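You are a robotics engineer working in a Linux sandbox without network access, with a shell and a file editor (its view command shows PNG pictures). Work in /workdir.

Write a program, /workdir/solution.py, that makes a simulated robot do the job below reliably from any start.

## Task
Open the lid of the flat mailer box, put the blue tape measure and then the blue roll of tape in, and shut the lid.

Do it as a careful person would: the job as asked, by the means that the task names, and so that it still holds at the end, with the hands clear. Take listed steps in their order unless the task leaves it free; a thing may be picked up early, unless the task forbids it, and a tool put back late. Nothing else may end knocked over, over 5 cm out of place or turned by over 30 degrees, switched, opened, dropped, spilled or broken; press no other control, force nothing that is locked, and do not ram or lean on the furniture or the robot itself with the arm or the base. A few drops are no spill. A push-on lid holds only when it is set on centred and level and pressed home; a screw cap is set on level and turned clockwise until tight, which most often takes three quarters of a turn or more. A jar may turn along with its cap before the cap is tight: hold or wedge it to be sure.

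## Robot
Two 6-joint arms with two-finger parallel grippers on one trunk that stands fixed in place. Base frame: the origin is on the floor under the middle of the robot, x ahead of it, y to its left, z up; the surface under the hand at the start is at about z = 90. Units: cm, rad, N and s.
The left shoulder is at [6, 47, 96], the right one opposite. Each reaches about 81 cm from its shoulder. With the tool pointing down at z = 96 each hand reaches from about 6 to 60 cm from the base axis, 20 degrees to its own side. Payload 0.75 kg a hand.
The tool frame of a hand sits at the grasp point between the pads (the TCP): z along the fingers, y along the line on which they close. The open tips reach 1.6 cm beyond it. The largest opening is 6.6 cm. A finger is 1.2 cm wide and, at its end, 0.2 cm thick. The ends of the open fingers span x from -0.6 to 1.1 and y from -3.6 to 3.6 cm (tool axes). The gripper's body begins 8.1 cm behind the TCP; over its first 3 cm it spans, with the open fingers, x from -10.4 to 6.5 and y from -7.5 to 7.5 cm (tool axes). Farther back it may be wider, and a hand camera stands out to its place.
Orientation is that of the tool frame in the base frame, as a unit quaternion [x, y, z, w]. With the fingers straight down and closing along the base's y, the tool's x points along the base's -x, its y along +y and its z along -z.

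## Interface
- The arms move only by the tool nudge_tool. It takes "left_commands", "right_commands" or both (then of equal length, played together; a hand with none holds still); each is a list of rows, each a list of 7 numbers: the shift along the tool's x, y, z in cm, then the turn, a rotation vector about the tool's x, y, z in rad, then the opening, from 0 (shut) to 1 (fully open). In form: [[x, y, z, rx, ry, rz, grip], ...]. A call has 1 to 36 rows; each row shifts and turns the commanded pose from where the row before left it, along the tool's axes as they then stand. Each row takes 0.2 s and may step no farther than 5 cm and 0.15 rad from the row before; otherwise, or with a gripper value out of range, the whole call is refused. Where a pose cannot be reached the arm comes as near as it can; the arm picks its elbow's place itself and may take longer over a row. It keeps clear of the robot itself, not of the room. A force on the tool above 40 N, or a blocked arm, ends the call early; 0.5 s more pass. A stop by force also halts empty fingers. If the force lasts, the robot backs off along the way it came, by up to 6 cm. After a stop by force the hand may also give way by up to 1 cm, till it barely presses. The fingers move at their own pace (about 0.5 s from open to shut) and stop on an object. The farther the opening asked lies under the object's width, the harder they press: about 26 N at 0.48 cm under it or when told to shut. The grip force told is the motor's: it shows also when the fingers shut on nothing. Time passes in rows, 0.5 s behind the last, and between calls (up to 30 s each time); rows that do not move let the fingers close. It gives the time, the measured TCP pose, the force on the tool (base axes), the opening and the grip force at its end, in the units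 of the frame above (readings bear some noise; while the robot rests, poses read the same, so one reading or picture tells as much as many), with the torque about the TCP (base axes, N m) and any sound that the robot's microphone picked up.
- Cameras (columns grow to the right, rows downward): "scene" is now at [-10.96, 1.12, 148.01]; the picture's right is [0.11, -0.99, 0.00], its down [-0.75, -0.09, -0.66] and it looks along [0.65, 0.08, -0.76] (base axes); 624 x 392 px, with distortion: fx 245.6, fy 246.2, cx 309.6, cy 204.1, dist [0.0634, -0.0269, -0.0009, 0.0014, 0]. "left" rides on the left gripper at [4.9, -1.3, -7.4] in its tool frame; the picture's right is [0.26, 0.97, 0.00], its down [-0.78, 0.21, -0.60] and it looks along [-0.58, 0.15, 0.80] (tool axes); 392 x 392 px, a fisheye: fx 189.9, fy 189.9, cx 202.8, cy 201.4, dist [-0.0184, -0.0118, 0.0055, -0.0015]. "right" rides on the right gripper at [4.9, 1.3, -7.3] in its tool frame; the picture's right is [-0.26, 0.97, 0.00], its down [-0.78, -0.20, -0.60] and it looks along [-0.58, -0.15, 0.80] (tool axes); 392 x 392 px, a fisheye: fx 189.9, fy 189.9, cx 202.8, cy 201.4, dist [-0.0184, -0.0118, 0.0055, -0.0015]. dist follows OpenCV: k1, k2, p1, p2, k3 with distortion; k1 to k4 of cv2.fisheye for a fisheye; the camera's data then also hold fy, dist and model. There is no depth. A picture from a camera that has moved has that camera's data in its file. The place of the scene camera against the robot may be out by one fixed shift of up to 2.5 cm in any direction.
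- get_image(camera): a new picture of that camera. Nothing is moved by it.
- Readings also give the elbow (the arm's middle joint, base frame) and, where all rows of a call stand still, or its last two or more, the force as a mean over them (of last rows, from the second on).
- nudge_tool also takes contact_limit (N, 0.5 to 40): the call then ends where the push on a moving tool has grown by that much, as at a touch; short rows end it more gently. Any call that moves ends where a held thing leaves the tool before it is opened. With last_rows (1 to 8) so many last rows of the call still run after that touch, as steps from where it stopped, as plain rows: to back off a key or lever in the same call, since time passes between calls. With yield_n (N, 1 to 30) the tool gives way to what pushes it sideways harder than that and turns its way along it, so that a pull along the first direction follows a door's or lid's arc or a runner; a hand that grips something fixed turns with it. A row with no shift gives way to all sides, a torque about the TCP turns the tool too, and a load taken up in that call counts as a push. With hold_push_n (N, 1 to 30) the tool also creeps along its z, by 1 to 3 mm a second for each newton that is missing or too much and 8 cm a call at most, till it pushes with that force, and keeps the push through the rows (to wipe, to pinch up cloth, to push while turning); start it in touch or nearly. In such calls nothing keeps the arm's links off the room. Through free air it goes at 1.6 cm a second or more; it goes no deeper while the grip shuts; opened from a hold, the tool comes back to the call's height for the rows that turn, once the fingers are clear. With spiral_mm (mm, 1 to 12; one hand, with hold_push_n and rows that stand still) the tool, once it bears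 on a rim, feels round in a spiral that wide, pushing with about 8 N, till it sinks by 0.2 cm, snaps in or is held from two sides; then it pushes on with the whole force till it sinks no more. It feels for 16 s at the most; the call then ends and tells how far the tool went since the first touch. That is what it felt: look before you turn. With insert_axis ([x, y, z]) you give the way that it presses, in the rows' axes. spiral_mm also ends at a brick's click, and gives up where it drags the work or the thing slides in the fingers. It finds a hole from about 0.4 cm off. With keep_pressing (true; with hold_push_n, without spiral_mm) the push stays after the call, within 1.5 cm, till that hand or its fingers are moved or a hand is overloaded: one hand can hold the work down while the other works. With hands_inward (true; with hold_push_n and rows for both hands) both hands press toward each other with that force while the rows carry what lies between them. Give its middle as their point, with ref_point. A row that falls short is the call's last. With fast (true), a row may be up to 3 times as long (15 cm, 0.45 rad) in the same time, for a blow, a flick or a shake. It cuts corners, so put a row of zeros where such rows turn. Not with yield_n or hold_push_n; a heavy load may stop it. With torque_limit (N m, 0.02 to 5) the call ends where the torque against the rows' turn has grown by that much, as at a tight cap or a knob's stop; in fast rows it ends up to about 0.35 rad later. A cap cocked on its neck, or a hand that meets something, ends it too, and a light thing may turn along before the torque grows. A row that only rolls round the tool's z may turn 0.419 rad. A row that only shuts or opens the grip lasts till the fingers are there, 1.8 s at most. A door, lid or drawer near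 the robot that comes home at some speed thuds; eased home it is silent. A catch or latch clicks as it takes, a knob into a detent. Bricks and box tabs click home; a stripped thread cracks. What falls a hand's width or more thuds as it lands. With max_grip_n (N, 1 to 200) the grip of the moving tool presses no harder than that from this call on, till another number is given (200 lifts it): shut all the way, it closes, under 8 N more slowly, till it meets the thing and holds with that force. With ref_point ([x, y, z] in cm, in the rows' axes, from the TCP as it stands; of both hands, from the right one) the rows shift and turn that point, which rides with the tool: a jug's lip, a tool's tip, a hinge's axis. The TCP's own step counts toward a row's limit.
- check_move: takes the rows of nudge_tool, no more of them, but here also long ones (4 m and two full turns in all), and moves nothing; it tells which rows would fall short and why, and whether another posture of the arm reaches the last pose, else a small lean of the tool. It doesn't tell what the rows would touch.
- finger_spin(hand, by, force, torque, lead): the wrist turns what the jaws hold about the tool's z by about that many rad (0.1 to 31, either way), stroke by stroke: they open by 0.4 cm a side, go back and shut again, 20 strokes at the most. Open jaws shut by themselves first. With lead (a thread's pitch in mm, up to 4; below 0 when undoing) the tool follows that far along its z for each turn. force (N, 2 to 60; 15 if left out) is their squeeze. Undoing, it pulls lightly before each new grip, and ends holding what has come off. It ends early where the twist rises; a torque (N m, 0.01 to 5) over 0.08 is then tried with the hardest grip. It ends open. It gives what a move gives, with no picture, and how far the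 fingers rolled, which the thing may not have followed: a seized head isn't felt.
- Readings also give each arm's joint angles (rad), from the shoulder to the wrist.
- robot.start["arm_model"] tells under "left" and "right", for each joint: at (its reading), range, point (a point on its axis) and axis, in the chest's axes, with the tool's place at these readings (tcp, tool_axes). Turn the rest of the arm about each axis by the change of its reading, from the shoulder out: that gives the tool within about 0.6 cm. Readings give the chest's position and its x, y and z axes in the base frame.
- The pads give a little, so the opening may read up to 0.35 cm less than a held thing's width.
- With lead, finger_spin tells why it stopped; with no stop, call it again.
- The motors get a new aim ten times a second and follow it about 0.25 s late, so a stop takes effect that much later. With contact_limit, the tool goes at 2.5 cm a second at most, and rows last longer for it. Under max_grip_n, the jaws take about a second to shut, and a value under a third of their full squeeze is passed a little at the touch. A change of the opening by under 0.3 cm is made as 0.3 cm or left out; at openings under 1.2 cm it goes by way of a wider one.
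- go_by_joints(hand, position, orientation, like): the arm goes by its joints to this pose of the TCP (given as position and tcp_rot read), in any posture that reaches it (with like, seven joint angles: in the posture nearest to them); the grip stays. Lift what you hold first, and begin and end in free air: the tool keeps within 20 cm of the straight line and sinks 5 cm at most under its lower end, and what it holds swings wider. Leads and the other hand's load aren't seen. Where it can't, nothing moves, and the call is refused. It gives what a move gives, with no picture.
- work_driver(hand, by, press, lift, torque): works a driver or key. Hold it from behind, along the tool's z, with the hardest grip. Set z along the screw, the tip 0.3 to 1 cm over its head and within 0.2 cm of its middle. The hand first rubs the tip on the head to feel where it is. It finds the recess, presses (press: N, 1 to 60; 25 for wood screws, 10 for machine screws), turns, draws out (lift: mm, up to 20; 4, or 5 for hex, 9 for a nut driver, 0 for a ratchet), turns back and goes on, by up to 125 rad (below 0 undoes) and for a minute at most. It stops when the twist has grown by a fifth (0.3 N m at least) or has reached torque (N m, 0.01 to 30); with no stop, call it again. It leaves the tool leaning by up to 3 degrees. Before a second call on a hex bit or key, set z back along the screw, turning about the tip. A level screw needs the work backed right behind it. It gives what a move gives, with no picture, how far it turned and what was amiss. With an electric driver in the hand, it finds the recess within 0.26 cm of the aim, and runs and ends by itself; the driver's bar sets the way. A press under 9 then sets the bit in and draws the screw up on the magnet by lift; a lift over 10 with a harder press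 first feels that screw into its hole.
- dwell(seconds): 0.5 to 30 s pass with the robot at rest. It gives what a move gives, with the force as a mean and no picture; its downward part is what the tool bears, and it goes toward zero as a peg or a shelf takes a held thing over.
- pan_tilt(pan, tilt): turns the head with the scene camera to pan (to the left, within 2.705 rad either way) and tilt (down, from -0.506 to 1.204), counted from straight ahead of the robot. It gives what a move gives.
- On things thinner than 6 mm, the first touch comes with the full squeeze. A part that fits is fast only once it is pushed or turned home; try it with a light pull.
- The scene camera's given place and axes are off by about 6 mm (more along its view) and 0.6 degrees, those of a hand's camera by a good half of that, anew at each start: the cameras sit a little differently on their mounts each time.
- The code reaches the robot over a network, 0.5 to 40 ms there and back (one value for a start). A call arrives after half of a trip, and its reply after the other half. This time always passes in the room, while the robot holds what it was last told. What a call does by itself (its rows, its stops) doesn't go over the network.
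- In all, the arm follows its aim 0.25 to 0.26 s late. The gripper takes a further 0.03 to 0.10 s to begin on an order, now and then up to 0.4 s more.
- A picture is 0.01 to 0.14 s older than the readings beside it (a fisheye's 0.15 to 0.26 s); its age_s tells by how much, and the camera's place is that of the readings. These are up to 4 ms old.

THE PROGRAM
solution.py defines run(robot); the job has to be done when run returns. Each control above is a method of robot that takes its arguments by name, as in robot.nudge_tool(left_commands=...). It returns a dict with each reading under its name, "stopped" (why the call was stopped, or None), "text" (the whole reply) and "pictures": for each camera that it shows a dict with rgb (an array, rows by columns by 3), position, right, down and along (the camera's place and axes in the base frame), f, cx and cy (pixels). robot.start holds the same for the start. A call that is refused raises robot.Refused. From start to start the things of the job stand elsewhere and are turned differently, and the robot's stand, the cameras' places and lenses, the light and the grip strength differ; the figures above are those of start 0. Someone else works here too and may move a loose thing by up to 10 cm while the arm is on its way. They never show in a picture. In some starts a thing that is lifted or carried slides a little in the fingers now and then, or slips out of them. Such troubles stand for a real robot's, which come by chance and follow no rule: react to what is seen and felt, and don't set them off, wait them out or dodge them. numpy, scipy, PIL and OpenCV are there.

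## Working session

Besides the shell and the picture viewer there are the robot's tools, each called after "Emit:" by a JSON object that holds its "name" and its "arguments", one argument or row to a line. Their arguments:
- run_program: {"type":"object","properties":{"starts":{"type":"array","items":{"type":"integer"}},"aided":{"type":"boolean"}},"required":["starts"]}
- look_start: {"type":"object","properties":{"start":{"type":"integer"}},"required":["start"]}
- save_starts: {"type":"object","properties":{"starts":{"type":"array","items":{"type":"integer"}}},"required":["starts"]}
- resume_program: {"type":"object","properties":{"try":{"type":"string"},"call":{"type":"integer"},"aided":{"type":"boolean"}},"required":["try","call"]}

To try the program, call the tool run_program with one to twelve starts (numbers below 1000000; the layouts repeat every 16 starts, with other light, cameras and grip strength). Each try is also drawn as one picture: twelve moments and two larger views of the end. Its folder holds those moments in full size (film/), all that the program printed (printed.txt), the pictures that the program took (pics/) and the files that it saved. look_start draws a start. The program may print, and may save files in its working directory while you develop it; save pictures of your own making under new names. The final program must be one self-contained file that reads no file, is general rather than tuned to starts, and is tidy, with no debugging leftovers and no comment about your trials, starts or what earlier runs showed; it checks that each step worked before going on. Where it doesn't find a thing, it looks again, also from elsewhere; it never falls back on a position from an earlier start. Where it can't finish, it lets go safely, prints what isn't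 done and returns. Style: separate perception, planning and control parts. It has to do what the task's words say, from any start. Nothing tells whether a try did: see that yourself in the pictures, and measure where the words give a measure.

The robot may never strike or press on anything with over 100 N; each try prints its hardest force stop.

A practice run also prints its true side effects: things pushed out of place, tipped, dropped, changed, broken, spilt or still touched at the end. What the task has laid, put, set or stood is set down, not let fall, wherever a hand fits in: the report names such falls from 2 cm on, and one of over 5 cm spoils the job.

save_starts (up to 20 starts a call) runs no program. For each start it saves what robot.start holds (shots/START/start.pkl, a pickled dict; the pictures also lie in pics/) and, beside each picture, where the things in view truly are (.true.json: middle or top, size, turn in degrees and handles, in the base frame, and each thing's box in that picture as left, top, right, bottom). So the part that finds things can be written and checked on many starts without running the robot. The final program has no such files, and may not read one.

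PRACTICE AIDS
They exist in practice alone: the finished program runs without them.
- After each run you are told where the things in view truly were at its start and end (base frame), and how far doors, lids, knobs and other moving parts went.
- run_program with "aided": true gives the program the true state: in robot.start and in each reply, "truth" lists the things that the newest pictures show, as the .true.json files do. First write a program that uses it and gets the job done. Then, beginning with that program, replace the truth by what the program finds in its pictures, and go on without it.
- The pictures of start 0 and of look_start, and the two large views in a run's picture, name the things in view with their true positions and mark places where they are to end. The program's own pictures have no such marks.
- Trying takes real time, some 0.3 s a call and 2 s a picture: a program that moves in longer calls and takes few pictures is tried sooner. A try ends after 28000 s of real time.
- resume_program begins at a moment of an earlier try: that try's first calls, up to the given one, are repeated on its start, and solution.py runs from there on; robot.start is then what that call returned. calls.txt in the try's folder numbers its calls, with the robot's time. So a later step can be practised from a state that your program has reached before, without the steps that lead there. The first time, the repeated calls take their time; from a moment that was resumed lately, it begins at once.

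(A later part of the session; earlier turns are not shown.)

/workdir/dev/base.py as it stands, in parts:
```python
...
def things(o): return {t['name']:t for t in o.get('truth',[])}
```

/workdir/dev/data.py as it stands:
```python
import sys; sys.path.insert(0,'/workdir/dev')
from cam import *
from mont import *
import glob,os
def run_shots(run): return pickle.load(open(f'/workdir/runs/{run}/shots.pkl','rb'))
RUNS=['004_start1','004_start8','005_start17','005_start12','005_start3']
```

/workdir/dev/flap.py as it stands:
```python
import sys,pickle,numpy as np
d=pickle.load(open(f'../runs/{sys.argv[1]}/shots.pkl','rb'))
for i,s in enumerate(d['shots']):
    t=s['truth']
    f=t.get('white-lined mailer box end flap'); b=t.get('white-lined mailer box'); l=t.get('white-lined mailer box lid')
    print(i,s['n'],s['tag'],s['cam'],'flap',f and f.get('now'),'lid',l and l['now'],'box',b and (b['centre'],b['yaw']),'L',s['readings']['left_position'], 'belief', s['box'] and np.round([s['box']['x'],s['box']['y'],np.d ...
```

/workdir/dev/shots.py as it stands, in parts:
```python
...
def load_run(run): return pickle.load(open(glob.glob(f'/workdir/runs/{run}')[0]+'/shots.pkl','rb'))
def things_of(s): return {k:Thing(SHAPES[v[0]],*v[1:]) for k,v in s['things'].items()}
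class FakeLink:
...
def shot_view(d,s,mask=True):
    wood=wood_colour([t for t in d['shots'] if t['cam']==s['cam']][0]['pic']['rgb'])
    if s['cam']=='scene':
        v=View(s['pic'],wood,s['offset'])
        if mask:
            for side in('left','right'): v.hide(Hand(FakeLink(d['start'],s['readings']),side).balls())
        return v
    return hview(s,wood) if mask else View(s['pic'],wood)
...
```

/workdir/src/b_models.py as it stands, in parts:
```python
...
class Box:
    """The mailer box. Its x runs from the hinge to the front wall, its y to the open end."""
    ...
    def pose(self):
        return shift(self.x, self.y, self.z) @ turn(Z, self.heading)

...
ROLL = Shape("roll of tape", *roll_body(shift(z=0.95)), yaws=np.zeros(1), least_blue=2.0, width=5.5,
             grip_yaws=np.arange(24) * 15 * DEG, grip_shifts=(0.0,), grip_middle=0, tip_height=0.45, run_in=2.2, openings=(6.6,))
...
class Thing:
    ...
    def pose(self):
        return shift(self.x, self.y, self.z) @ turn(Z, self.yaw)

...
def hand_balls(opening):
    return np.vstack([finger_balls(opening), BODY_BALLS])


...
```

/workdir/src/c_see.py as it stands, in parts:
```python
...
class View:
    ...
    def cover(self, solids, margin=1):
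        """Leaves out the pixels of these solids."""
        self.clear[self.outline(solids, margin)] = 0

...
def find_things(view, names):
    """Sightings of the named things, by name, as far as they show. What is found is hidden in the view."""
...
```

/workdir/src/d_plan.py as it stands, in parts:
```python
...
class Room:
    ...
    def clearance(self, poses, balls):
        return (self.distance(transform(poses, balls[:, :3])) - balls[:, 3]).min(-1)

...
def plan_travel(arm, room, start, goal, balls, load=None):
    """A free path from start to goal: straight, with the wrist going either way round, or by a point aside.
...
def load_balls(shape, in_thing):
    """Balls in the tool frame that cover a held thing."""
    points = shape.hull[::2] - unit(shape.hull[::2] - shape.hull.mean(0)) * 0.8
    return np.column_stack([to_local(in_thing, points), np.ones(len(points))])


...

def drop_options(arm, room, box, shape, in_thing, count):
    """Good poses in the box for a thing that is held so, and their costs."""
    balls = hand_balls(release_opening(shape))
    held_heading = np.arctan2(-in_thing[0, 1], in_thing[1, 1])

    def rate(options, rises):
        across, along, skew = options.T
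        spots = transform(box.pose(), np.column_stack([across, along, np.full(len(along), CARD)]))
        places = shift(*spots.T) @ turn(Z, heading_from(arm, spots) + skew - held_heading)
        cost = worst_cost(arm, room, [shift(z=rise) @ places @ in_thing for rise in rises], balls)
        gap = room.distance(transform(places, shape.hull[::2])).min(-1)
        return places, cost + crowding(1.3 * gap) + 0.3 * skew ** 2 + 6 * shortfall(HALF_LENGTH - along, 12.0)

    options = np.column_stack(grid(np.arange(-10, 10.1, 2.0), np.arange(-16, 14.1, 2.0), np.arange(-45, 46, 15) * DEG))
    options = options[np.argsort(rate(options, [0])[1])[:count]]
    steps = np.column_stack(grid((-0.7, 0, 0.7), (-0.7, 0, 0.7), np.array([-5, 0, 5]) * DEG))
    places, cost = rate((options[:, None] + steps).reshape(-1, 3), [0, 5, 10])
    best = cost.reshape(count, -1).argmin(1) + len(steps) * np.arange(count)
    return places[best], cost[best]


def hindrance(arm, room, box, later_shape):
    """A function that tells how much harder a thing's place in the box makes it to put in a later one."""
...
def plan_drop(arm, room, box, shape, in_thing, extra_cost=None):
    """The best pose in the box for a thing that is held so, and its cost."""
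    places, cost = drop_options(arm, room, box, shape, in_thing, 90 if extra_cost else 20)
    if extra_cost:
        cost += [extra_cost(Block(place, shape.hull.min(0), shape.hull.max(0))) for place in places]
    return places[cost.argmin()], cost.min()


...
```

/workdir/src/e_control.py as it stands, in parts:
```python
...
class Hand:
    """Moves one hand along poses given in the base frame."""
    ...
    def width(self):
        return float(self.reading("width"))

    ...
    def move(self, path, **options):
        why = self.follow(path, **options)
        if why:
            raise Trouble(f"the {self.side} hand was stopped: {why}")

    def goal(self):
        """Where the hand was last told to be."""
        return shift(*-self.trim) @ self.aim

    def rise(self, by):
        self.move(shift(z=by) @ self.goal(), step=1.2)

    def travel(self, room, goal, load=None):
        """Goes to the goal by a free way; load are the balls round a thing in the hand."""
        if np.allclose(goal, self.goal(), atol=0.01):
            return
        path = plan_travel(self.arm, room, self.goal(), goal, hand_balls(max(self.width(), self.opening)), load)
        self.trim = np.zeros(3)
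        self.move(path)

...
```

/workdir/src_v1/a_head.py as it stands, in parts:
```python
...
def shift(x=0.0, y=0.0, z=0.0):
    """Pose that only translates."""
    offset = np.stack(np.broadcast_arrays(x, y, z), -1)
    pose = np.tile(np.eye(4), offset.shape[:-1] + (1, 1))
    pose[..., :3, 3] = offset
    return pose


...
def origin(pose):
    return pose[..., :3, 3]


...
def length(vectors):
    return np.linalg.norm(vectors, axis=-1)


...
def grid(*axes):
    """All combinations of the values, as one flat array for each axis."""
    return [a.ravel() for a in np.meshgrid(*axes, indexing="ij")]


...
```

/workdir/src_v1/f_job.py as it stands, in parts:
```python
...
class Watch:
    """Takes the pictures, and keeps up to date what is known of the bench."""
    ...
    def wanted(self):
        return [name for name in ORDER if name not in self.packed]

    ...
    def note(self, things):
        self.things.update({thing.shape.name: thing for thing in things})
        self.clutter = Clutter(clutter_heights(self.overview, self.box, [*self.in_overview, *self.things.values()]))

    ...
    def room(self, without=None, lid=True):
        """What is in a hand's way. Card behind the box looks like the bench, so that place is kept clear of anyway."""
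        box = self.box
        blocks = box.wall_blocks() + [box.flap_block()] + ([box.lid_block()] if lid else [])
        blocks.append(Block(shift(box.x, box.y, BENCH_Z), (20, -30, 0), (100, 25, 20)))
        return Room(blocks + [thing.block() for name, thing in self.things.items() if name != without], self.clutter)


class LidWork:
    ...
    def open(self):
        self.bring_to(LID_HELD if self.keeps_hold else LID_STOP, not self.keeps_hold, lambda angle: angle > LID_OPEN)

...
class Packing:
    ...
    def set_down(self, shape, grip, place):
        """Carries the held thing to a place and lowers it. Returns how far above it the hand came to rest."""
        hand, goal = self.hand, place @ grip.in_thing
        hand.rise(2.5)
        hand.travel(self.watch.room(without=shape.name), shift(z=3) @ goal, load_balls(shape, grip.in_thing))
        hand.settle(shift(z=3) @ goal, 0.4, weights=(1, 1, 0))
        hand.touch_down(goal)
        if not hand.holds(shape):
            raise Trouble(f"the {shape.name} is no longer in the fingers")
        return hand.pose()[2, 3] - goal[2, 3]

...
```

```bash
cd /workdir/dev && cat log.py && cat t_carry.py && cat lib.py && cat sum.py && ls ../runs | tail -30
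```

```text
# ---------------- development logging ----------------
import pickle, time, traceback
np.set_printoptions(precision=1, suppress=True, linewidth=200)
_T, _SHOTS, _LOG, _TAG = {}, [], [], ['']
def _log(*a): _LOG.append(' '.join(str(x) for x in a))
def _tb():
    b = _T['white-lined mailer box']; return np.array([*b['centre'][:2], b['yaw'] - 90, _T['white-lined mailer box lid']['now']])
def _tt(name): return _T.get({'tape measure': 'tape measure', 'roll of tape': 'insulating tape roll'}[name])
_call = Link.call
def call(self, control, **a):
    r = _call(self, control, **a); self.n = getattr(self, 'n', 0) + 1
    for t in r.get('truth', []): _T[t['name']] = t
    if control == 'get_image':
        cam = a['camera']
        _SHOTS.append(dict(tag=_TAG[0], n=self.n, cam=cam, pic=r['pictures'][cam], truth=dict(_T), seen=[t['name'] for t in r.get('truth', [])], offset=_W[0].offset.copy(), box=_W[0].box and vars(_W[0].box).copy(),
            things={k: (SHAPES.index(v.shape), v.x, v.y, v.yaw, v.z) for k, v in _W[0].things.items()}, packed=set(_W[0].packed),
            readings={k: v for k, v in self.readings.items() if k not in ('pictures', 'truth', 'text', 'arm_model')}))
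    if r.get('stopped'): _log('  #%d STOP' % self.n, r['stopped'][:330], a.get('contact_limit', ''))
    return r
Link.call = call
_W = []
_init = Watch.__init__
def init(self, *a): _init(self, *a); _W.append(self)
Watch.__init__ = init
def _wrap(cls, name, after):
    f = getattr(cls, name)
    def g(self, *a, **k):
        _TAG[0] = name
        r = f(self, *a, **k); after(self, a, r); return r
    setattr(cls, name, g)
def _boxline(w):
    b = w.box; e = np.array([b.x, b.y, b.heading / DEG, b.lid / DEG]); s = str(e)
    if _T:
        d = e - _tb(); d[2] = (d[2] + 180) % 360 - 180; s += ' err %s' % d
    return s
def _thingline(t):
    s = '%s%s %s' % (t.shape.name[:4], 'L' if t.shape is MEASURE_LYING else '', np.array([t.x, t.y, t.z, t.yaw / DEG]))
    u = _tt(t.shape.name) if _T else None
    if u: s += ' err %s' % np.array([t.x - u['centre'][0], t.y - u['centre'][1], t.z - u['foot_top_z'][0], 0 if t.shape is ROLL else (t.yaw / DEG - u['yaw'] + 90) % 180 - 90])
    return s
def _n(): return '#%d s%d' % (_W[0].link.n, len(_SHOTS) - 1)
_wrap(Watch, 'find_box', lambda w, a, r: _log(_n(), 'find_box', _boxline(w), 'offset', w.offset))
_wrap(Watch, 'calibrate', lambda w, a, r: _log(_n(), 'calibrate', r, _boxline(w), 'offset', w.offset))
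_wrap(Watch, 'follow_box', lambda w, a, r: _log(_n(), 'box', _boxline(w)))
_wrap(Watch, 'survey', lambda w, a, r: _log(_n(), 'survey', *[_thingline(t) for t in w.in_overview]))
_wrap(Watch, 'look_round', lambda w, a, r: _log(_n(), 'round', *[_thingline(t) for t in w.things.values()]))
_wrap(Watch, 'look_closely', lambda w, a, r: _log(_n(), 'close', _thingline(r), 'hand', origin(a[0].pose())))
_wrap(Hand, 'lower', lambda h, a, r: _log(_n(), 'lower', r, origin(h.pose()) - origin(a[0]), h.reading('force')))
_wrap(Hand, 'touch_down', lambda h, a, r: _log(_n(), 'touch_down', origin(h.pose()) - origin(a[0]), 'aim', origin(h.goal()) - origin(a[0]), h.reading('force')))
_wrap(Hand, 'set_fingers', lambda h, a, r: _log(_n(), 'fingers', a[0], h.width(), 'at', origin(h.pose()), 'lean %.0f' % (np.arccos(-h.pose()[2, 2]) / DEG)))
_wrap(LidWork, 'fork', lambda l, a, r: _log(_n(), 'forked', l.hand.side, l.swing.radius, l.swing.pitches / DEG, l.swing.slants / DEG))
_run = run
def run(robot):
    t0 = time.process_time()
    try: _run(robot)
    finally:
        open('log.txt', 'w').write('\n'.join(_LOG) + '\ncpu %.0f\n' % (time.process_time() - t0))
        pickle.dump(dict(start=robot.start, shots=_SHOTS), open('shots.pkl', 'wb'))
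from shots import *
import time
def state(d,i):
    s=d['shots'][i]; link=FakeLink(d['start'],s['readings']); hands=[Hand(link,k) for k in('left','right')]
    w=Watch(link,hands); w.box=Box(**s['box']); w.things=things_of(s); w.packed=s['packed']
    j=max(k for k in range(i) if d['shots'][k]['tag']=='survey'); w.overview=shot_view(d,d['shots'][j])
    w.overview.cover([w.things[n] for n in w.packed],margin=5)
    w.in_overview=[x.thing for x in find_things(w.overview,w.wanted()).values()]; w.note([])
    return w,hands[0]
ims=[];lab=[]
for run in sys.argv[1:]:
    d=load_run(run)
    for i,s in enumerate(d['shots']):
        if s['tag']=='follow_box' and 2<s['readings']['left_width']<6.2 and s['readings']['left_grasp_force']>8:
            w,h=state(d,i); name=w.wanted()[0]; t=w.things[name]; in_thing=np.linalg.inv(t.pose())@h.pose(); room=w.room(without=name)
            place,_=plan_drop(h.arm,room,w.box,t.shape,in_thing,hindrance(h.arm,room,w.box,ROLL) if name!=ROLL.name else None)
            load=load_balls(t.shape,in_thing); t0=time.time()
            start=shift(z=2.5)@h.pose(); goal=shift(z=3)@place@in_thing
            path=plan_travel(h.arm,room,start,goal,hand_balls(h.width()),load); dt=time.time()-t0
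            old=plan_travel(h.arm,room,start,goal,np.vstack([hand_balls(h.width()),load]))
            k=5; im=np.full((50*k,70*k,3),255,np.uint8); px=lambda p:tuple(int(v) for v in((50-p[1])*k,(65-p[0])*k))
            xs,ys=grid(np.arange(15,65,.5),np.arange(-20,50,.5)); P=np.column_stack([xs,ys,np.full(len(xs),92.)])
            for p in P[room.distance(P)<0.4]: cv2.circle(im,px(p),1,(120,120,120),-1)
            for pa,r in((old,1),(path,3)):
                for p in origin(pa@np.linalg.inv(in_thing)):
                    z=p[2]-90; cv2.circle(im,px(p),r,(0,160,0) if z<5 else (0,160,255) if z<9 else (0,0,255),-1)
            allb=np.vstack([hand_balls(h.width()),load])
            cl=[room.rate(h.arm,(pa[3:-3] if len(pa)>7 else pa),allb)[1].min() for pa in(old,path)]; zs=[origin(pa@np.linalg.inv(in_thing))[:,2]-90 for pa in(old,path)]
            print(run,name,'t %.1f'%dt,'clear',np.array(cl),'z max %.1f %.1f'%(zs[0].max(),zs[1].max()),'mean %.1f %.1f'%(zs[0].mean(),zs[1].mean()))
            ims.append(cv2.copyMakeBorder(im,1,1,1,1,cv2.BORDER_CONSTANT)); lab.append(run[4:]+name[:4])
mont(ims,5,1.3,'/workdir/dev/m0.png',lab)
import sys; sys.path.insert(0,'/workdir/dev')
import glob
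_src=''.join(open(f).read() for f in sorted(glob.glob('/workdir/src/*.py')))
exec(compile(_src,'all','exec'))
from data import load,truth,run_shots,RUNS,mont,pickle
np.set_printoptions(precision=2, suppress=True, linewidth=200)
def tdict(T): return T if isinstance(T,dict) else {t['name']:t for t in T}
def tbox(T):
    b=T['white-lined mailer box']; return Box(*b['centre'][:2],(b['yaw']-90)*DEG,T['white-lined mailer box lid']['now']*DEG)
def tthings(T):
    out={}
    for sh,n in((MEASURE,'tape measure'),(ROLL,'insulating tape roll')):
        t=T[n]
        if sh is MEASURE and t['tilt']>60: sh=MEASURE_LYING
        out[sh.name]=Thing(sh,*t['centre'][:2],t['yaw']*DEG,t['foot_top_z'][0])
    return out
def overlay(view,solids,zoom=1.0,corner=(0,0),size=None,gamma=0.7):
    im=view.lens['rgb'][:,:,::-1]; corner=np.array(corner,float)
    size=size or (int(im.shape[1]*zoom),int(im.shape[0]*zoom))
    im=cv2.warpAffine(np.ascontiguousarray(im),np.column_stack([np.eye(2),-corner])*zoom,size,flags=cv2.INTER_CUBIC)
    im=np.clip((im/255.)**gamma*255,0,255).astype(np.uint8)
    for s in solids:
        c=view.paint(np.zeros(im.shape[:2],np.uint8),s.patches(view.eye),corner,zoom)
        e=(c!=np.roll(c,1,0))|(c!=np.roll(c,1,1)); im[e]=(0,255,0)
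    return im
def tool(readings,side):
    p=shift(*readings[side+'_position']); p[:3,:3]=Rotation.from_quat(readings[side+'_tcp_rot']).as_matrix(); return p
def moved_balls(pose,b): return np.column_stack([transform(pose,b[:,:3]),b[:,3]])
def hview(s,wood=None):
    v=View(s['pic'],wood if wood is not None else wood_colour(s['pic']['rgb'])); v.hide(moved_balls(tool(s['readings'],s['cam']),finger_balls(s['readings'][s['cam']+'_width']))); return v
"""Compact view of run logs: worst box errors, and all other lines."""
import sys,glob,re,numpy as np
full='-f' in sys.argv
for d in sorted(sum([glob.glob(f'/workdir/runs/{a}*') for a in sys.argv[1:] if a!='-f'],[])):
    print('==',d.split('/')[-1]); errs=[]; lids=[]
    try: L=open(d+'/log.txt').read().split('\n')
    except FileNotFoundError: continue
    for l in L:
        m=re.match(r'#\d+ s\d+ box \[(.*?)\](?: err \[(.*)\])?',l)
        if m:
            lids.append(int(float(m[1].split()[3])))
            if m[2]: errs.append([float(x) for x in m[2].split()])
        elif full or re.search('STOP|calib|touch_down|fingers 0|round|lower False|cpu',l): print(re.sub(r'\s+',' ',l))
        elif 'close' in l:
            m=re.search(r'err \[(.*?)\]',l)
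            if m:
                e=np.abs([float(x) for x in m[1].split()])
                if e[:3].max()>0.85 or e[3]>9: print('BIG',re.sub(r'\s+',' ',l))
    print('lids',*lids, '| worst box err',np.abs(errs).max(0) if errs else '')
016_start36
016_start37
016_start46
016_start48
016_start61
017_start48
018_start64
018_start65
018_start66
018_start67
018_start72
018_start76
018_start78
018_start79
019_start65
019_start81
019_start84
019_start85
019_start86
019_start87
019_start89
019_start90
020_start82
020_start83
020_start89
020_start91
020_start92
020_start93
020_start94
020_start95
```

```bash
cd /workdir/dev && cat shots.py && python sum.py -f 020_start92 && python t_carry.py 020_start92 018_start76 && python flap.py 020_start92
```

```text
"""Shows logged shots with the program's beliefs drawn in: shots.py RUN i j k ... [-z zoom]"""
from lib import *
def load_run(run): return pickle.load(open(glob.glob(f'/workdir/runs/{run}')[0]+'/shots.pkl','rb'))
def things_of(s): return {k:Thing(SHAPES[v[0]],*v[1:]) for k,v in s['things'].items()}
class FakeLink:
    def __init__(s,start,r): s.start=start; s.readings=r
def shot_view(d,s,mask=True):
    wood=wood_colour([t for t in d['shots'] if t['cam']==s['cam']][0]['pic']['rgb'])
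    if s['cam']=='scene':
        v=View(s['pic'],wood,s['offset'])
        if mask:
            for side in('left','right'): v.hide(Hand(FakeLink(d['start'],s['readings']),side).balls())
        return v
    return hview(s,wood) if mask else View(s['pic'],wood)
if __name__=='__main__':
    d=load_run(sys.argv[1]); ims=[];lab=[]
    for i in map(int,sys.argv[2:]):
        s=d['shots'][i]; v=shot_view(d,s); im=overlay(v,([Box(**s['box'])] if s['box'] else [])+list(things_of(s).values()))
        im[v.clear==0]=(im[v.clear==0]*0.7+np.array([0,0,50])).astype(np.uint8)
        ims.append(cv2.copyMakeBorder(im,0,0,0,624-im.shape[1],cv2.BORDER_CONSTANT)); lab.append(f"s{i} #{s['n']}")
    mont(ims,2,1.2,'/workdir/dev/m0.png',lab)
== 020_start92
#2 s0 find_box [ 39.3 -14.2 -5.8 0. ] err [ 1.6 -1.4 -0.8 0. ] offset [0. 0. 0.3]
#3 s1 survey roll [44.3 14.3 90. 0. ] err [ 2. -1.1 0. 0. ] tape [ 29. 15.2 90. -126.1] err [ 1.9 -0.8 0. -1.1]
#6 s2 calibrate True [ 38. -12.4 -5.8 0. ] err [ 0.3 0.4 -0.8 0. ] offset [-1.4 1.8 0.3]
#10 s4 survey roll [42.9 16.1 90. 0. ] err [0.6 0.7 0. 0. ] tape [27.7 17. 90. 53.9] err [ 0.6 1. 0. -1.1]
#17 s6 forked left 20.5 [13.2 6. 6. -1.2 -1.2 -1.2 -1.2 -1.2 -1.2 -1.2 -1.2 -1.2 -1.2] [10. 10. 10. 10. 10. 10. 10. 10. 10. 10. 10. 10. 20.]
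#33 s14 survey roll [42.9 16.1 90. 0. ] err [0.6 0.7 0. 0. ] tape [27.6 16.9 90. 55.1] err [0.5 0.9 0. 0.1]
#36 s15 close tape [26.9 16.7 90.5 54.1] err [-0.2 0.7 0.5 -0.9] hand [ 28.3 18. 104.7]
#40 s16 close tape [27.2 17. 90.7 54. ] err [ 0.1 1. 0.7 -1. ] hand [ 27. 16.9 100.3]
#43 s16 lower True [ 0.2 -0.3 0.4] [ 1.5 -2.5 7.8]
#46 s16 fingers 0 3.17 at [27.3 17.1 95.5] lean 20
#53 s17 touch_down [ 0.1 -0.1 0.1] aim [ 0. -0. -0.5] [ 7.2 -13.9 15.5]
#54 s17 fingers 5.25 5.28 at [30.3 -4.9 95. ] lean 20
#57 s18 close tape [ 30. -4.8 90.7 104.8] err [-0.1 1.7 0.3 -1.2] hand [ 30.1 -4.9 104.5]
#61 s20 survey roll [43. 16.1 90. 0. ] err [0.7 0.7 0. 0. ]
#64 s21 close roll [41.8 16.3 89.7 0. ] err [-0.5 0.9 -0.3 0. ] hand [ 40.5 18.7 100.3]
#68 s22 close roll [35.6 20.1 90.2 0. ] err [-0.2 1.1 0.2 0. ] hand [40.1 17.9 94.8]
#71 s23 close roll [35.3 19.7 89.8 0. ] err [-0.5 0.7 -0.2 0. ] hand [34. 23. 99.3]
#75 s24 close roll [35.7 19.7 89.8 0. ] err [-0.1 0.7 -0.2 0. ] hand [34.1 21.5 94.9]
#79 s24 lower True [ 0.4 -0.2 0.5] [ 2.1 -1.8 8.3]
#84 s24 fingers 0 4.97 at [35.7 19.9 92. ] lean 20
#92 s25 touch_down [ 0.2 -0.1 -0.4] aim [-0. -0. -1.2] [ 7.8 -9.9 15. ]
#93 s25 fingers 6.6 6.55 at [40.1 -0.2 92.1] lean 20
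#96 s26 close roll [39.6 -0.2 90.6 -9.5] err [-0.1 1.3 0.2 0. ] hand [39.8 -0.1 99.2]
#97 s26 fingers 6.6 6.55 at [39.8 -0.2 99.2] lean 18
#105 s28 forked left 23 [-8.4 -8.4 -1.2 -1.2 -1.2 -1.2 -1.2 -1.2 -1.2 -1.2 -1.2 -1.2 6. ] [20. 10. 10. 10. 10. 10. 10. 10. 10. 10. 10. 10. 10.]
cpu 76

lids 0 0 0 15 47 82 133 150 150 149 149 150 150 150 150 130 97 60 20 0 0 | worst box err [0.3 0.5 0.8 8.9]
020_start92 tape measure t 1.5 clear [2.97 3.75] z max 15.5 6.2 mean 12.7 5.1
020_start92 roll of tape t 1.7 clear [5.04 5.26] z max 8.3 4.3 mean 8.0 4.2
018_start76 tape measure t 1.6 clear [2.63 2.24] z max 15.7 12.7 mean 12.7 6.6
018_start76 roll of tape t 1.6 clear [5.83 5.36] z max 6.9 4.9 mean 6.6 4.7
0 2 find_box scene flap 43.0 lid -0.0 box ([37.7, -12.8, 94.4], 85.0) L [30.01, 46.97, 115.81] belief None
1 3 survey scene flap 43.0 lid -0.0 box ([37.7, -12.8, 94.4], 85.0) L [30.01, 46.97, 115.81] belief [ 39.3 -14.2  -5.8]
2 6 calibrate scene flap 43.0 lid -0.0 box ([37.7, -12.8, 94.4], 85.0) L [28.02, -1.35, 106.51] belief [ 39.3 -14.2  -5.8]
3 9 follow_box scene flap 43.0 lid -0.0 box ([37.7, -12.8, 94.4], 85.0) L [30.3, 46.77, 115.51] belief [ 38.  -12.4  -5.8]
4 10 survey scene flap 43.0 lid -0.0 box ([37.7, -12.8, 94.4], 85.0) L [30.3, 46.77, 115.51] belief [ 38.  -12.4  -5.8]
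5 12 follow_box scene flap 43.0 lid -0.0 box ([37.7, -12.8, 94.4], 85.0) L [30.2, 46.91, 115.54] belief [ 38.  -12.4  -5.8]
6 15 follow_box scene flap 43.0 lid -0.0 box ([37.7, -12.8, 94.4], 85.0) L [45.13, 13.06, 100.48] belief [ 38.  -12.4  -5.8]
7 19 follow_box scene flap 43.0 lid 15.1 box ([37.5, -12.8, 94.4], 85.0) L [43.59, 6.13, 107.56] belief [ 38.  -12.4  -5.8]
8 21 follow_box scene flap 43.0 lid 48.0 box ([36.8, -12.6, 94.4], 87.0) L [35.11, 6.96, 115.9] belief [ 37.8 -12.3  -5.3]
9 23 follow_box scene flap 41.2 lid 82.9 box ([36.2, -12.4, 94.4], 88.0) L [22.75, 7.68, 118.47] belief [ 37.  -12.2  -3.6]
10 25 follow_box scene flap 41.2 lid 133.8 box ([36.3, -12.4, 94.4], 88.0) L [12.0, 8.0, 115.62] belief [ 36.5 -12.1  -2.3]
11 27 follow_box scene flap 41.2 lid 150.0 box ([36.2, -12.4, 94.4], 88.0) L [4.43, 8.46, 109.58] belief [ 36.1 -12.   -2.1]
12 29 follow_box scene flap 41.2 lid 150.0 box ([36.2, -12.4, 94.4], 88.0) L [7.17, 15.0, 107.68] belief [ 36.1 -12.1  -2.2]
13 32 follow_box scene flap 41.2 lid 150.0 box ([36.2, -12.4, 94.4], 88.0) L [30.53, 46.81, 115.49] belief [ 36.1 -12.   -2.3]
14 33 survey scene flap 41.2 lid 150.0 box ([36.2, -12.4, 94.4], 88.0) L [30.53, 46.81, 115.49] belief [ 36.1 -12.   -2.3]
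15 36 look_closely left flap 41.2 lid 150.0 box ([36.2, -12.4, 94.4], 88.0) L [28.34, 18.01, 104.71] belief [ 36.1 -12.   -2.3]
16 40 look_closely left flap 41.2 lid 150.0 box ([36.2, -12.4, 94.4], 88.0) L [26.97, 16.86, 100.32] belief [ 36.1 -12.   -2.3]
17 47 follow_box scene flap 41.2 lid 150.0 box ([36.2, -12.4, 94.4], 88.0) L [27.32, 17.07, 95.53] belief [ 36.1 -12.   -2.3]
18 57 look_closely left flap 16.9 lid 150.0 box ([36.2, -12.4, 94.4], 88.0) L [30.14, -4.9, 104.5] belief [ 36.1 -12.   -2.3]
19 60 follow_box scene flap 16.9 lid 150.0 box ([36.2, -12.4, 94.4], 88.0) L [30.22, 46.79, 115.6] belief [ 36.1 -12.   -2.3]
20 61 survey scene flap 16.9 lid 150.0 box ([36.2, -12.4, 94.4], 88.0) L [30.22, 46.79, 115.6] belief [ 36.1 -12.   -2.3]
21 64 look_closely left flap 16.9 lid 150.0 box ([36.2, -12.4, 94.4], 88.0) L [40.51, 18.68, 100.33] belief [ 36.1 -12.   -2.3]
22 68 look_closely left flap 16.9 lid 150.0 box ([36.2, -12.4, 94.4], 88.0) L [40.1, 17.89, 94.83] belief [ 36.1 -12.   -2.3]
23 71 look_closely left flap 16.9 lid 150.0 box ([36.2, -12.4, 94.4], 88.0) L [34.04, 22.96, 99.33] belief [ 36.1 -12.   -2.3]
24 75 look_closely left flap 16.9 lid 150.0 box ([36.2, -12.4, 94.4], 88.0) L [34.1, 21.54, 94.87] belief [ 36.1 -12.   -2.3]
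25 85 follow_box scene flap 16.9 lid 150.0 box ([36.2, -12.4, 94.4], 88.0) L [35.71, 19.86, 91.96] belief [ 36.1 -12.   -2.3]
26 96 look_closely left flap 16.9 lid 150.0 box ([36.2, -12.3, 94.4], 88.0) L [39.8, -0.15, 99.18] belief [ 36.  -12.2  -2.5]
27 100 follow_box scene flap 16.9 lid 150.0 box ([36.2, -12.3, 94.4], 88.0) L [30.49, 46.86, 115.46] belief [ 36.  -12.2  -2.5]
28 102 follow_box scene flap 16.9 lid 150.0 box ([36.2, -12.3, 94.4], 88.0) L [5.59, 15.22, 110.17] belief [ 36.1 -12.1  -2.4]
29 107 follow_box scene flap 16.9 lid 129.7 box ([36.2, -12.3, 94.4], 88.0) L [11.22, 7.91, 118.44] belief [ 36.  -12.   -2.4]
30 109 follow_box scene flap 16.9 lid 97.5 box ([36.2, -12.3, 94.4], 88.0) L [23.02, 7.68, 121.87] belief [ 36.  -12.1  -2.3]
31 111 follow_box scene flap 16.9 lid 51.4 box ([36.2, -12.3, 94.4], 88.0) L [35.31, 7.15, 118.06] belief [ 36.4 -12.   -2. ]
32 113 follow_box scene flap 16.9 lid 19.5 box ([36.2, -12.3, 94.4], 88.0) L [42.55, 6.95, 109.74] belief [ 36.3 -11.9  -2.2]
33 115 follow_box scene flap 16.9 lid -0.0 box ([36.2, -12.3, 94.4], 88.0) L [45.53, 6.82, 99.21] belief [ 36.4 -11.9  -1.8]
34 117 follow_box scene flap 16.9 lid -0.0 box ([36.2, -12.3, 94.4], 88.0) L [44.82, 13.87, 98.82] belief [ 36.4 -11.9  -2.2]
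```

View /workdir/dev/m0.png

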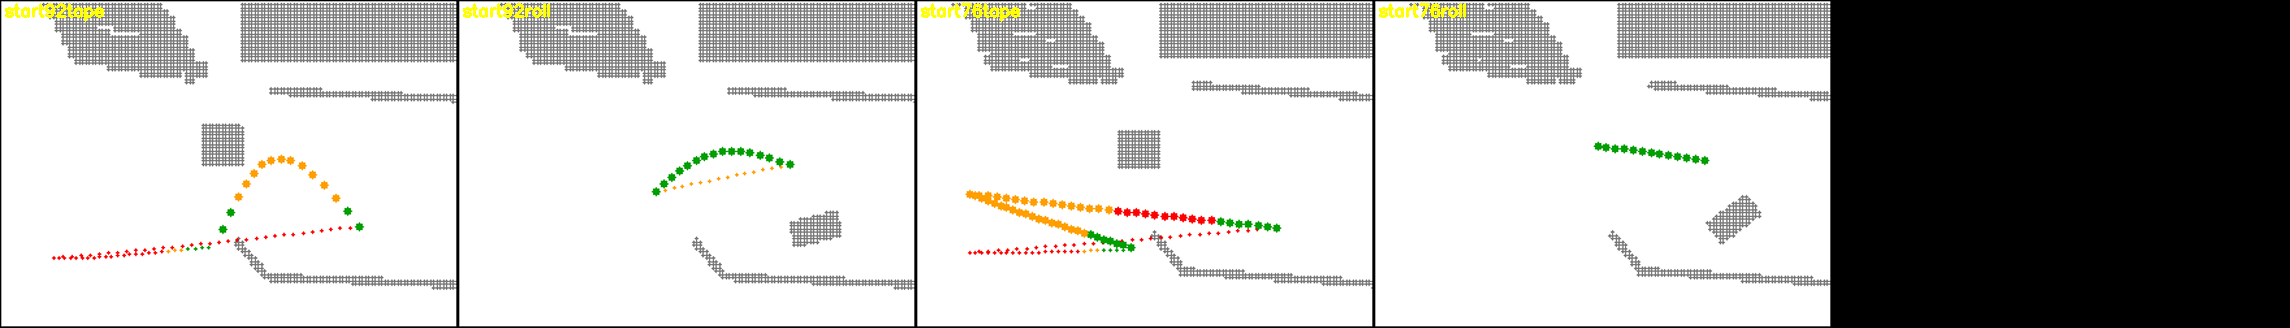

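```bash
cd /workdir/dev && cat > t_lift.py <<'EOF'
from shots import *
import time
def state(d,i):
    s=d['shots'][i]; link=FakeLink(d['start'],s['readings']); hands=[Hand(link,k) for k in('left','right')]
    w=Watch(link,hands); w.box=Box(**s['box']); w.things=things_of(s); w.packed=s['packed']
    j=max(k for k in range(i) if d['shots'][k]['tag']=='survey'); w.overview=shot_view(d,d['shots'][j])
    w.overview.cover([w.things[n] for n in w.packed],margin=5)
    w.in_overview=[x.thing for x in find_things(w.overview,w.wanted()).values()]; w.note([])
    return w,hands[0]
for run in sys.argv[1:]:
    d=load_run(run)
    for i,s in enumerate(d['shots']):
        if s['tag']=='follow_box' and 2<s['readings']['left_width']<6.2 and s['readings']['left_grasp_force']>8:
            w,h=state(d,i); name=w.wanted()[0]; t=w.things[name]; in_thing=np.linalg.inv(t.pose())@h.pose(); room=w.room(without=name)
            place,_=plan_drop(h.arm,room,w.box,t.shape,in_thing,hindrance(h.arm,room,w.box,ROLL) if name!=ROLL.name else None)
            load=load_balls(t.shape,in_thing); allb=np.vstack([hand_balls(h.width()),load])
            lift=plan_lift(h.arm,room,h.pose(),allb) if 'plan_lift' in globals() else [shift(z=2.5)@h.pose()]
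            start=lift[-1]; goal=shift(z=3)@place@in_thing
            path=np.array([h.pose(),*lift,*plan_travel(h.arm,room,start,goal,hand_balls(h.width()),load)])
            print(run,name,'lift',origin(start)-origin(h.pose()),'n',len(path))
            print('  clear',np.round(room.clearance(path,allb),1))
            print('  z    ',np.round(origin(path)[:,2]-h.pose()[2,3],1))
EOF
python t_lift.py 020_start92 018_start76
```

```text
020_start92 tape measure lift [0.  0.  2.5] n 22
  clear [-0.4 -0.4 -0.4  0.9  3.7  3.7  4.3  5.1  4.4  4.1  4.3  4.9  6.   7.4  6.9  8.8 10.   9.2  7.2  6.8  4.7  4.4]
  z     [0.  2.5 2.5 2.5 2.5 4.5 4.5 5.5 5.5 5.5 5.5 5.5 5.5 5.5 4.5 4.5 4.5 4.5 4.5 3.5 3.5 2.7]
020_start92 roll of tape lift [0.  0.  2.5] n 19
  clear [4.  5.1 5.6 5.7 5.8 5.9 6.2 6.3 6.6 6.9 5.9 5.4 5.3 5.4 5.6 6.  5.6 4.6 4.3]
  z     [0.  2.5 4.5 4.5 4.5 4.5 4.5 4.5 4.5 4.5 4.5 4.5 4.5 4.5 4.5 4.5 4.5 4.5 3.6]
018_start76 tape measure lift [0.  0.  2.5] n 70
  clear [ 0.   0.   0.4  0.8  1.4  2.2  3.3  3.3  4.5  4.5  5.5  6.3  6.3  7.2  8.2  8.9  9.4 10.  10.7 11.5 11.1 10.5 10.1 10.  10.   9.8  9.3  8.7  8.4  8.3  8.5  8.2  8.2  8.5  9.   9.1  8.8  8.4  8.3
  8.4  8.5  7.4  6.2  6.7  5.7  6.4  5.8  5.5  5.2  6.9  5.8  6.5  5.6  4.9  4.4  4.1  4.1  4.3  4.7  5.2  5.8  6.3  4.4  4.5  4.5  4.4  4.3  4.3  4.2  4.1]
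  z     [ 0.   2.5  2.5  2.5  2.5  2.5  2.5  3.1  3.1  4.5  4.5  4.5  5.5  5.5  5.5  5.5  5.5  5.5  5.5  5.5  5.5  5.5  5.5  5.5  5.5  5.5  5.5  5.5  5.5  5.5  5.5  5.5  5.5  5.5  5.5  5.5  5.5  5.5  5.5
  5.5  5.5  5.5  5.5  6.5  6.5  7.5  7.5  7.5  7.5 11.5 11.5 12.5 12.5 12.5 12.5 12.5 12.5 12.5 12.5 12.5 12.5 12.5  3.5  3.5  3.5  3.5  3.5  3.5  3.5  3.1]
018_start76 roll of tape lift [0.  0.  2.5] n 17
  clear [4.6 5.6 6.2 6.9 7.  7.  6.8 6.5 6.4 6.5 6.9 7.  6.2 5.4 5.  4.2 4. ]
  z     [0.  2.5 5.5 5.5 5.5 5.5 5.5 5.5 5.5 5.5 5.5 5.5 5.5 5.5 4.5 4.5 4. ]
```

```bash
cd /workdir && python - <<'EOF'
p='src/d_plan.py'; s=open(p).read()
s=s.replace('''def drop_options(arm, room, box, shape, in_thing, count):''','''def plan_lift(arm, room, start, balls):
    """Poses that lift a held thing, and take it a little away from whatever stands close beside it."""
    aside = np.column_stack(grid(np.arange(-5, 6.0), np.arange(-5, 6.0)))
    stages = [shift(*(part * aside).T, 1.5 + part) @ start for part in (0.2, 0.5, 1)]
    cost = sum(room.cost(arm, poses, balls) for poses in stages) + 0.1 * length(aside)
    return [shift(z=1.5) @ start, stages[-1][cost.argmin()]]


def drop_options(arm, room, box, shape, in_thing, count):''')
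open(p,'w').write(s)
p='src/f_job.py'; s=open(p).read()
s=s.replace('''        hand, goal = self.hand, place @ grip.in_thing
        hand.rise(2.5)
        hand.travel(self.watch.room(without=shape.name), shift(z=3) @ goal, load_balls(shape, grip.in_thing))
''','''        hand, goal = self.hand, place @ grip.in_thing
        room, load = self.watch.room(without=shape.name), load_balls(shape, grip.in_thing)
        hand.move(plan_lift(hand.arm, room, hand.goal(), np.vstack([hand_balls(shape.width), load])), step=1.2)
        hand.travel(room, shift(z=3) @ goal, load)
''')
open(p,'w').write(s)
EOF
cd dev && python t_lift.py 020_start92 018_start76 020_start93 020_start94 019_start85 019_start90 020_start82
```

```text
020_start92 tape measure lift [-5.   5.   2.5] n 30
  clear [-0.4 -0.4  6.7  7.7  5.7  4.2  3.6  4.1  5.3  6.7  6.   7.   5.7  6.9  5.9  5.9  5.8  5.8  6.3  5.5  6.6  5.9  7.6  8.3  8.4  7.7  6.3  6.   4.7  4.4]
  z     [ 0.   1.5  2.5 11.5 11.5 11.5 11.5 11.5 11.5 11.5 10.5 10.5  8.5  8.5  6.5  6.5  6.5  6.5  6.5  5.5  5.5  4.5  4.5  4.5  4.5  4.5  4.5  3.5  3.5  2.7]
020_start92 roll of tape lift [0.  0.  2.5] n 20
  clear [4.  4.8 5.1 5.6 5.7 5.8 5.9 6.2 6.3 6.6 6.9 5.9 5.4 5.3 5.4 5.6 6.  5.6 4.6 4.3]
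  z     [0.  1.5 2.5 4.5 4.5 4.5 4.5 4.5 4.5 4.5 4.5 4.5 4.5 4.5 4.5 4.5 4.5 4.5 4.5 3.6]
018_start76 tape measure lift [-5.   5.   2.5] n 31
  clear [0.  0.  7.1 7.3 5.4 6.4 4.9 3.8 3.8 4.6 5.8 7.2 5.7 6.7 5.5 6.7 6.  5.9 6.  6.4 5.6 6.6 5.9 7.4 6.9 7.8 7.8 7.2 5.9 5.5 4.1]
  z     [ 0.   1.5  2.5 10.5 10.5 12.5 12.5 12.5 12.5 12.5 12.5 12.5 10.5 10.5  8.5  8.5  7.5  7.5  7.5  7.5  6.5  6.5  5.5  5.5  4.5  4.5  4.5  4.5  4.5  3.1  3.1]
018_start76 roll of tape lift [0.  0.  2.5] n 18
  clear [4.6 5.1 5.6 6.2 6.9 7.  7.  6.8 6.5 6.4 6.5 6.9 7.  6.2 5.4 5.  4.2 4. ]
  z     [0.  1.5 2.5 5.5 5.5 5.5 5.5 5.5 5.5 5.5 5.5 5.5 5.5 5.5 5.5 4.5 4.5 4. ]
020_start93 tape measure lift [0.  0.  2.5] n 35
  clear [12.1 12.1 12.2 12.5 11.   9.5  8.1  6.7  5.5  6.6  5.7  5.1  4.9  4.8  4.8  4.7  4.8  4.9  4.2  3.7  3.5  3.8  4.5  4.7  4.7  4.9  5.3  5.7  6.3  5.5  5.6  5.   4.7  4.5  3.9]
  z     [0.  1.5 2.5 4.5 4.5 4.5 4.5 4.5 4.5 6.5 6.5 6.5 6.5 6.5 6.5 6.5 6.5 6.5 6.5 6.5 6.5 6.5 6.5 6.5 6.5 6.5 6.5 6.5 6.5 5.5 5.5 4.5 4.5 4.5 3.6]
020_start93 roll of tape lift [-2.  -1.   2.5] n 20
  clear [2.6 2.6 4.9 5.1 5.1 4.8 4.5 4.3 4.2 4.2 4.3 4.5 4.8 5.2 5.6 6.  5.3 4.6 4.4 3.8]
  z     [0.  1.5 2.5 4.5 4.5 4.5 4.5 4.5 4.5 4.5 4.5 4.5 4.5 4.5 4.5 4.5 4.5 4.5 3.5 3.5]
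020_start94 tape measure lift [0.  0.  2.5] n 51
  clear [13.4 14.4 15.1 16.1 15.1 14.1 13.1 12.2 11.3 10.4  9.6  8.8  8.1  7.5  6.9  6.3  7.   6.6  6.3  5.8  6.4  5.6  6.4  5.8  5.3  5.1  5.   5.   5.   4.9  4.9  4.8  5.   5.4  4.6  5.3  4.6  4.9  4.2
  3.7  3.3  3.1  3.1  3.5  3.9  4.4  4.4  4.1  4.   3.6  2.3]
  z     [0.  1.5 2.5 4.5 4.5 4.5 4.5 4.5 4.5 4.5 4.5 4.5 4.5 4.5 4.5 4.5 5.5 5.5 5.5 5.5 6.5 6.5 7.5 7.5 7.5 7.5 7.5 7.5 7.5 7.5 7.5 7.5 7.5 7.5 6.5 6.5 5.5 5.5 5.5 5.5 5.5 5.5 5.5 5.5 5.5 5.5 5.5 5.5 5.5
 5.5 2.9]
020_start94 roll of tape lift [0.  0.  2.5] n 17
  clear [5.9 5.9 5.9 5.9 5.  3.9 3.3 3.1 3.5 4.3 5.5 5.3 4.7 4.5 4.3 4.2 2.7]
  z     [0.  1.5 2.5 4.5 4.5 4.5 4.5 4.5 4.5 4.5 4.5 4.5 4.5 4.5 4.5 3.6 3.6]
019_start85 tape measure lift [ 0.  -1.   2.5] n 44
  clear [2.7 2.9 3.9 4.1 4.9 4.9 4.9 4.5 4.1 3.9 3.7 3.7 3.8 4.  4.2 4.6 5.1 4.9 4.7 4.5 4.4 4.3 4.3 4.3 4.3 4.3 4.4 4.5 4.7 4.8 4.7 4.7 4.6 4.5 4.4 4.3 4.3 4.3 4.2 4.3 4.3 4.3 4.2 4. ]
  z     [0.  1.5 2.5 3.5 3.5 3.5 3.5 3.5 3.5 3.5 3.5 3.5 3.5 3.5 3.5 4.5 4.5 4.5 4.5 4.5 4.5 4.5 4.5 4.5 4.5 4.5 4.5 4.5 4.5 4.5 4.5 4.5 4.5 4.5 4.5 4.5 3.5 3.5 3.5 3.5 3.5 3.5 3.5 3.5]
019_start85 roll of tape lift [0.  0.  2.5] n 21
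  clear [3.9 3.9 3.9 4.  5.2 5.3 6.7 6.4 6.3 6.2 6.2 6.4 6.3 5.4 4.7 4.3 4.3 4.5 4.9 4.5 4.5]
  z     [0.  1.5 2.5 3.5 3.5 4.5 4.5 4.5 4.5 4.5 4.5 4.5 4.5 4.5 4.5 4.5 4.5 4.5 4.5 4.5 3.5]
019_start90 tape measure lift [-1.   0.   2.5] n 33
  clear [3.  3.  4.  4.3 4.5 4.4 4.4 4.5 4.9 5.1 5.  4.5 4.4 4.4 4.4 4.4 4.7 5.3 5.5 5.4 5.5 5.7 6.1 6.6 5.9 6.7 6.1 6.4 5.8 5.8 5.2 4.5 4.5]
  z     [0.  1.5 2.5 2.5 5.5 5.5 5.5 6.5 6.5 6.5 6.5 6.5 6.5 6.5 6.5 6.5 6.5 6.5 6.5 6.5 6.5 6.5 6.5 6.5 5.5 5.5 4.5 4.5 4.5 3.5 3.5 3.5 2.8]
019_start90 roll of tape lift [0.  0.  2.5] n 27
  clear [4.2 4.3 4.5 5.2 5.  5.1 5.6 6.3 6.3 5.9 5.9 6.3 6.5 6.  5.6 5.5 4.9 4.4 4.1 4.2 4.2 3.8 3.8 3.7 3.5 3.2 3.1]
  z     [0.  1.5 2.5 4.5 4.5 4.5 4.5 4.5 4.5 4.5 4.5 4.5 4.5 4.5 4.5 4.5 4.5 4.5 4.5 4.5 4.5 3.5 3.5 2.8 2.8 2.8 2.8]
020_start82 tape measure lift [0.  0.  2.5] n 35
  clear [5.4 6.1 6.6 7.5 7.3 7.2 7.2 7.3 7.1 6.6 6.3 6.2 6.3 6.4 6.6 6.8 7.2 7.5 7.9 8.3 8.8 9.2 9.2 9.2 8.8 8.3 7.8 7.3 6.8 6.2 5.7 5.6 5.  4.7 4.1]
  z     [0.  1.5 2.5 4.5 4.5 4.5 4.5 4.5 4.5 4.5 4.5 4.5 4.5 4.5 4.5 4.5 4.5 4.5 4.5 4.5 4.5 4.5 4.5 4.5 4.5 4.5 4.5 4.5 4.5 4.5 4.5 3.5 3.5 2.8 2.8]
020_start82 roll of tape lift [1.  1.  2.5] n 22
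  clear [2.8 2.8 3.9 3.9 3.6 3.8 4.5 4.7 5.7 6.5 7.  7.2 6.8 5.7 4.7 4.3 4.4 4.7 5.2 5.8 4.8 4.6]
  z     [0.  1.5 2.5 3.5 3.5 3.5 3.5 4.5 4.5 4.5 4.5 4.5 4.5 4.5 4.5 4.5 4.5 4.5 4.5 4.5 4.5 3.6]
```

```bash
cd /workdir && sed -i 's/grid(np.arange(-5, 6.0), np.arange(-5, 6.0)))/grid(np.arange(-3, 4.0), np.arange(-3, 4.0)))/' src/d_plan.py && cd dev && python t_lift.py 020_start92 018_start76 && cat t_scene.py t_look.py
```

```text
020_start92 tape measure lift [-3.   3.   2.5] n 27
  clear [-0.4 -0.4  3.9  5.3  3.7  3.1  3.8  5.4  7.1  5.5  6.9  5.5  5.8  5.5  5.4  5.5  6.   7.1  5.7  7.4  9.   8.9  8.1  6.6  6.2  4.7  4.4]
  z     [ 0.   1.5  2.5 11.5 11.5 11.5 11.5 11.5 11.5  9.5  9.5  6.5  6.5  6.5  6.5  6.5  6.5  6.5  4.5  4.5  4.5  4.5  4.5  4.5  3.5  3.5  2.7]
020_start92 roll of tape lift [0.  0.  2.5] n 20
  clear [4.  4.8 5.1 5.6 5.7 5.8 5.9 6.2 6.3 6.6 6.9 5.9 5.4 5.3 5.4 5.6 6.  5.6 4.6 4.3]
  z     [0.  1.5 2.5 4.5 4.5 4.5 4.5 4.5 4.5 4.5 4.5 4.5 4.5 4.5 4.5 4.5 4.5 4.5 4.5 3.6]
018_start76 tape measure lift [-3.   3.   2.5] n 27
  clear [0.  0.  4.3 6.  4.4 3.6 3.8 5.1 6.8 5.4 6.7 5.5 6.8 5.8 5.7 5.7 6.1 7.  5.4 6.9 6.4 8.4 8.3 7.8 6.3 5.8 4.1]
  z     [ 0.   1.5  2.5 12.5 12.5 12.5 12.5 12.5 12.5 10.5 10.5  8.5  8.5  7.5  7.5  7.5  7.5  7.5  5.5  5.5  4.5  4.5  4.5  4.5  4.5  3.1  3.1]
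018_start76 roll of tape lift [0.  0.  2.5] n 18
  clear [4.6 5.1 5.6 6.2 6.9 7.  7.  6.8 6.5 6.4 6.5 6.9 7.  6.2 5.4 5.  4.2 4. ]
  z     [0.  1.5 2.5 5.5 5.5 5.5 5.5 5.5 5.5 5.5 5.5 5.5 5.5 5.5 5.5 4.5 4.5 4. ]
"""find_things on the saved start pictures, for variants of the evidence."""
from shots import *
import lib, multiprocessing as mp, os
from t_bench import variant
def mk(st,off):
    pic=st['pictures']['scene']; v=View(pic,wood_colour(pic['rgb']),off)
    for side in('left','right'): v.hide(Hand(FakeLink(st,st),side).balls())
    return v
def offset(i):
    st=load(i); tb=tbox(tdict(truth(i,'scene'))); b=find_shut_box(mk(st,0)); return np.array([tb.x-b.x,tb.y-b.y,90-b.z])
N=sorted(int(p.split('/')[-1]) for p in glob.glob('/workdir/shots/*') if p.split('/')[-1].isdigit())
OFF=pickle.load(open('off.pkl','rb')) if os.path.exists('off.pkl') else {}
def one(a):
    i,var=a
    if var: lib.classify=variant(*var)
    F=find_things(mk(load(i),OFF[i]),ORDER); out=[]
    for n,th in tthings(tdict(truth(i,'scene'))).items():
        if n in F:
            s=F[n]; f=s.thing
            out.append([f.shape is th.shape,f.x-th.x,f.y-th.y,wrap(2*(f.yaw-th.yaw))/2/DEG if th.shape is MEASURE else 0,s.score,s.agreement,s.blue_area])
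        else: out.append([np.nan]*7)
    return out
if __name__=='__main__':
    new=[i for i in N if i not in OFF]
    with mp.Pool(2) as p: OFF.update(zip(new,p.map(offset,new)))
    pickle.dump(OFF,open('off.pkl','wb'))
    for var in eval(sys.argv[1]):
        with mp.Pool(2) as p: R=np.array(p.map(one,[(i,var) for i in N]),float)
        print('variant',var)
        for k in range(2):
            r=R[:,k]; ok=r[:,0]==1
            print(' ',ORDER[k],'missing',[N[j] for j in np.flatnonzero(np.isnan(r[:,0]))],'wrong',[N[j] for j in np.flatnonzero(r[:,0]==0)],'rms',np.sqrt((r[ok,1:4]**2).mean(0)),'max',np.abs(r[ok,1:4]).max(0),'min',r[ok,4:].min(0))
"""look_closely's decision on the benchmark hand views: with the right expectation, and with the thing displaced or of the other shape."""
from lib import *
import multiprocessing as mp
B=pickle.load(open('bench.pkl','rb'))
if len(sys.argv)>1: B=[b for b in B if any(b['run'].startswith(a) for a in sys.argv[1:])]
def decide(b,g):
    class W(Watch):
        def hand_view(s,h):
            v=hview(b,b['wood']); v.cover([s.things[n] for n in s.packed]); return v
        def note(s,t): pass
    w=W(None,None); w.box=Box(**b['box']); w.things={k:Thing(SHAPES[t[0]],*t[1:]) for k,t in b['true'].items()}
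    if b['name']==ROLL.name: w.packed={MEASURE.name}
    try: return w.look_closely(None,g)
    except Trouble: return None
def one(k):
    b=B[k]; t=b['true'][b['name']]; T=Thing(SHAPES[t[0]],*t[1:]); rng=np.random.default_rng(k); a=rng.uniform(0,7); r=rng.uniform(4,10)
    gs=[replace(T,x=T.x+rng.normal()*.6,y=T.y+rng.normal()*.6,yaw=T.yaw+rng.normal()*.1), replace(T,x=T.x+r*np.cos(a),y=T.y+r*np.sin(a))]
    if T.shape is not ROLL: gs.append(replace(gs[0],shape=MEASURE if T.shape is MEASURE_LYING else MEASURE_LYING))
    out=[]
    for j,g in enumerate(gs):
        f=decide(b,g)
        if f is None: out.append(f'{j}:none'); continue
        d=to_local(T.pose(),origin(f.pose())); y=0 if T.shape is ROLL else ((f.yaw-T.yaw)/DEG+90)%180-90
        if f.shape is not T.shape: out.append(f'{j}:shape')
        elif np.abs(d).max()>1.2 or abs(y)>9: out.append(f'{j}:{d} {y:.0f}')
    return out
if __name__=='__main__':
    with mp.Pool(2) as p:
        for b,o in zip(B,p.map(one,range(len(B)))):
            if o: print(b['run'],b['i'],b['name'][:4],'in box' if Box(**b['box']).depth_inside(np.array([*b['true'][b['name']][1:3],90]))>0 else '',o)
    print(len(B),'views')
```

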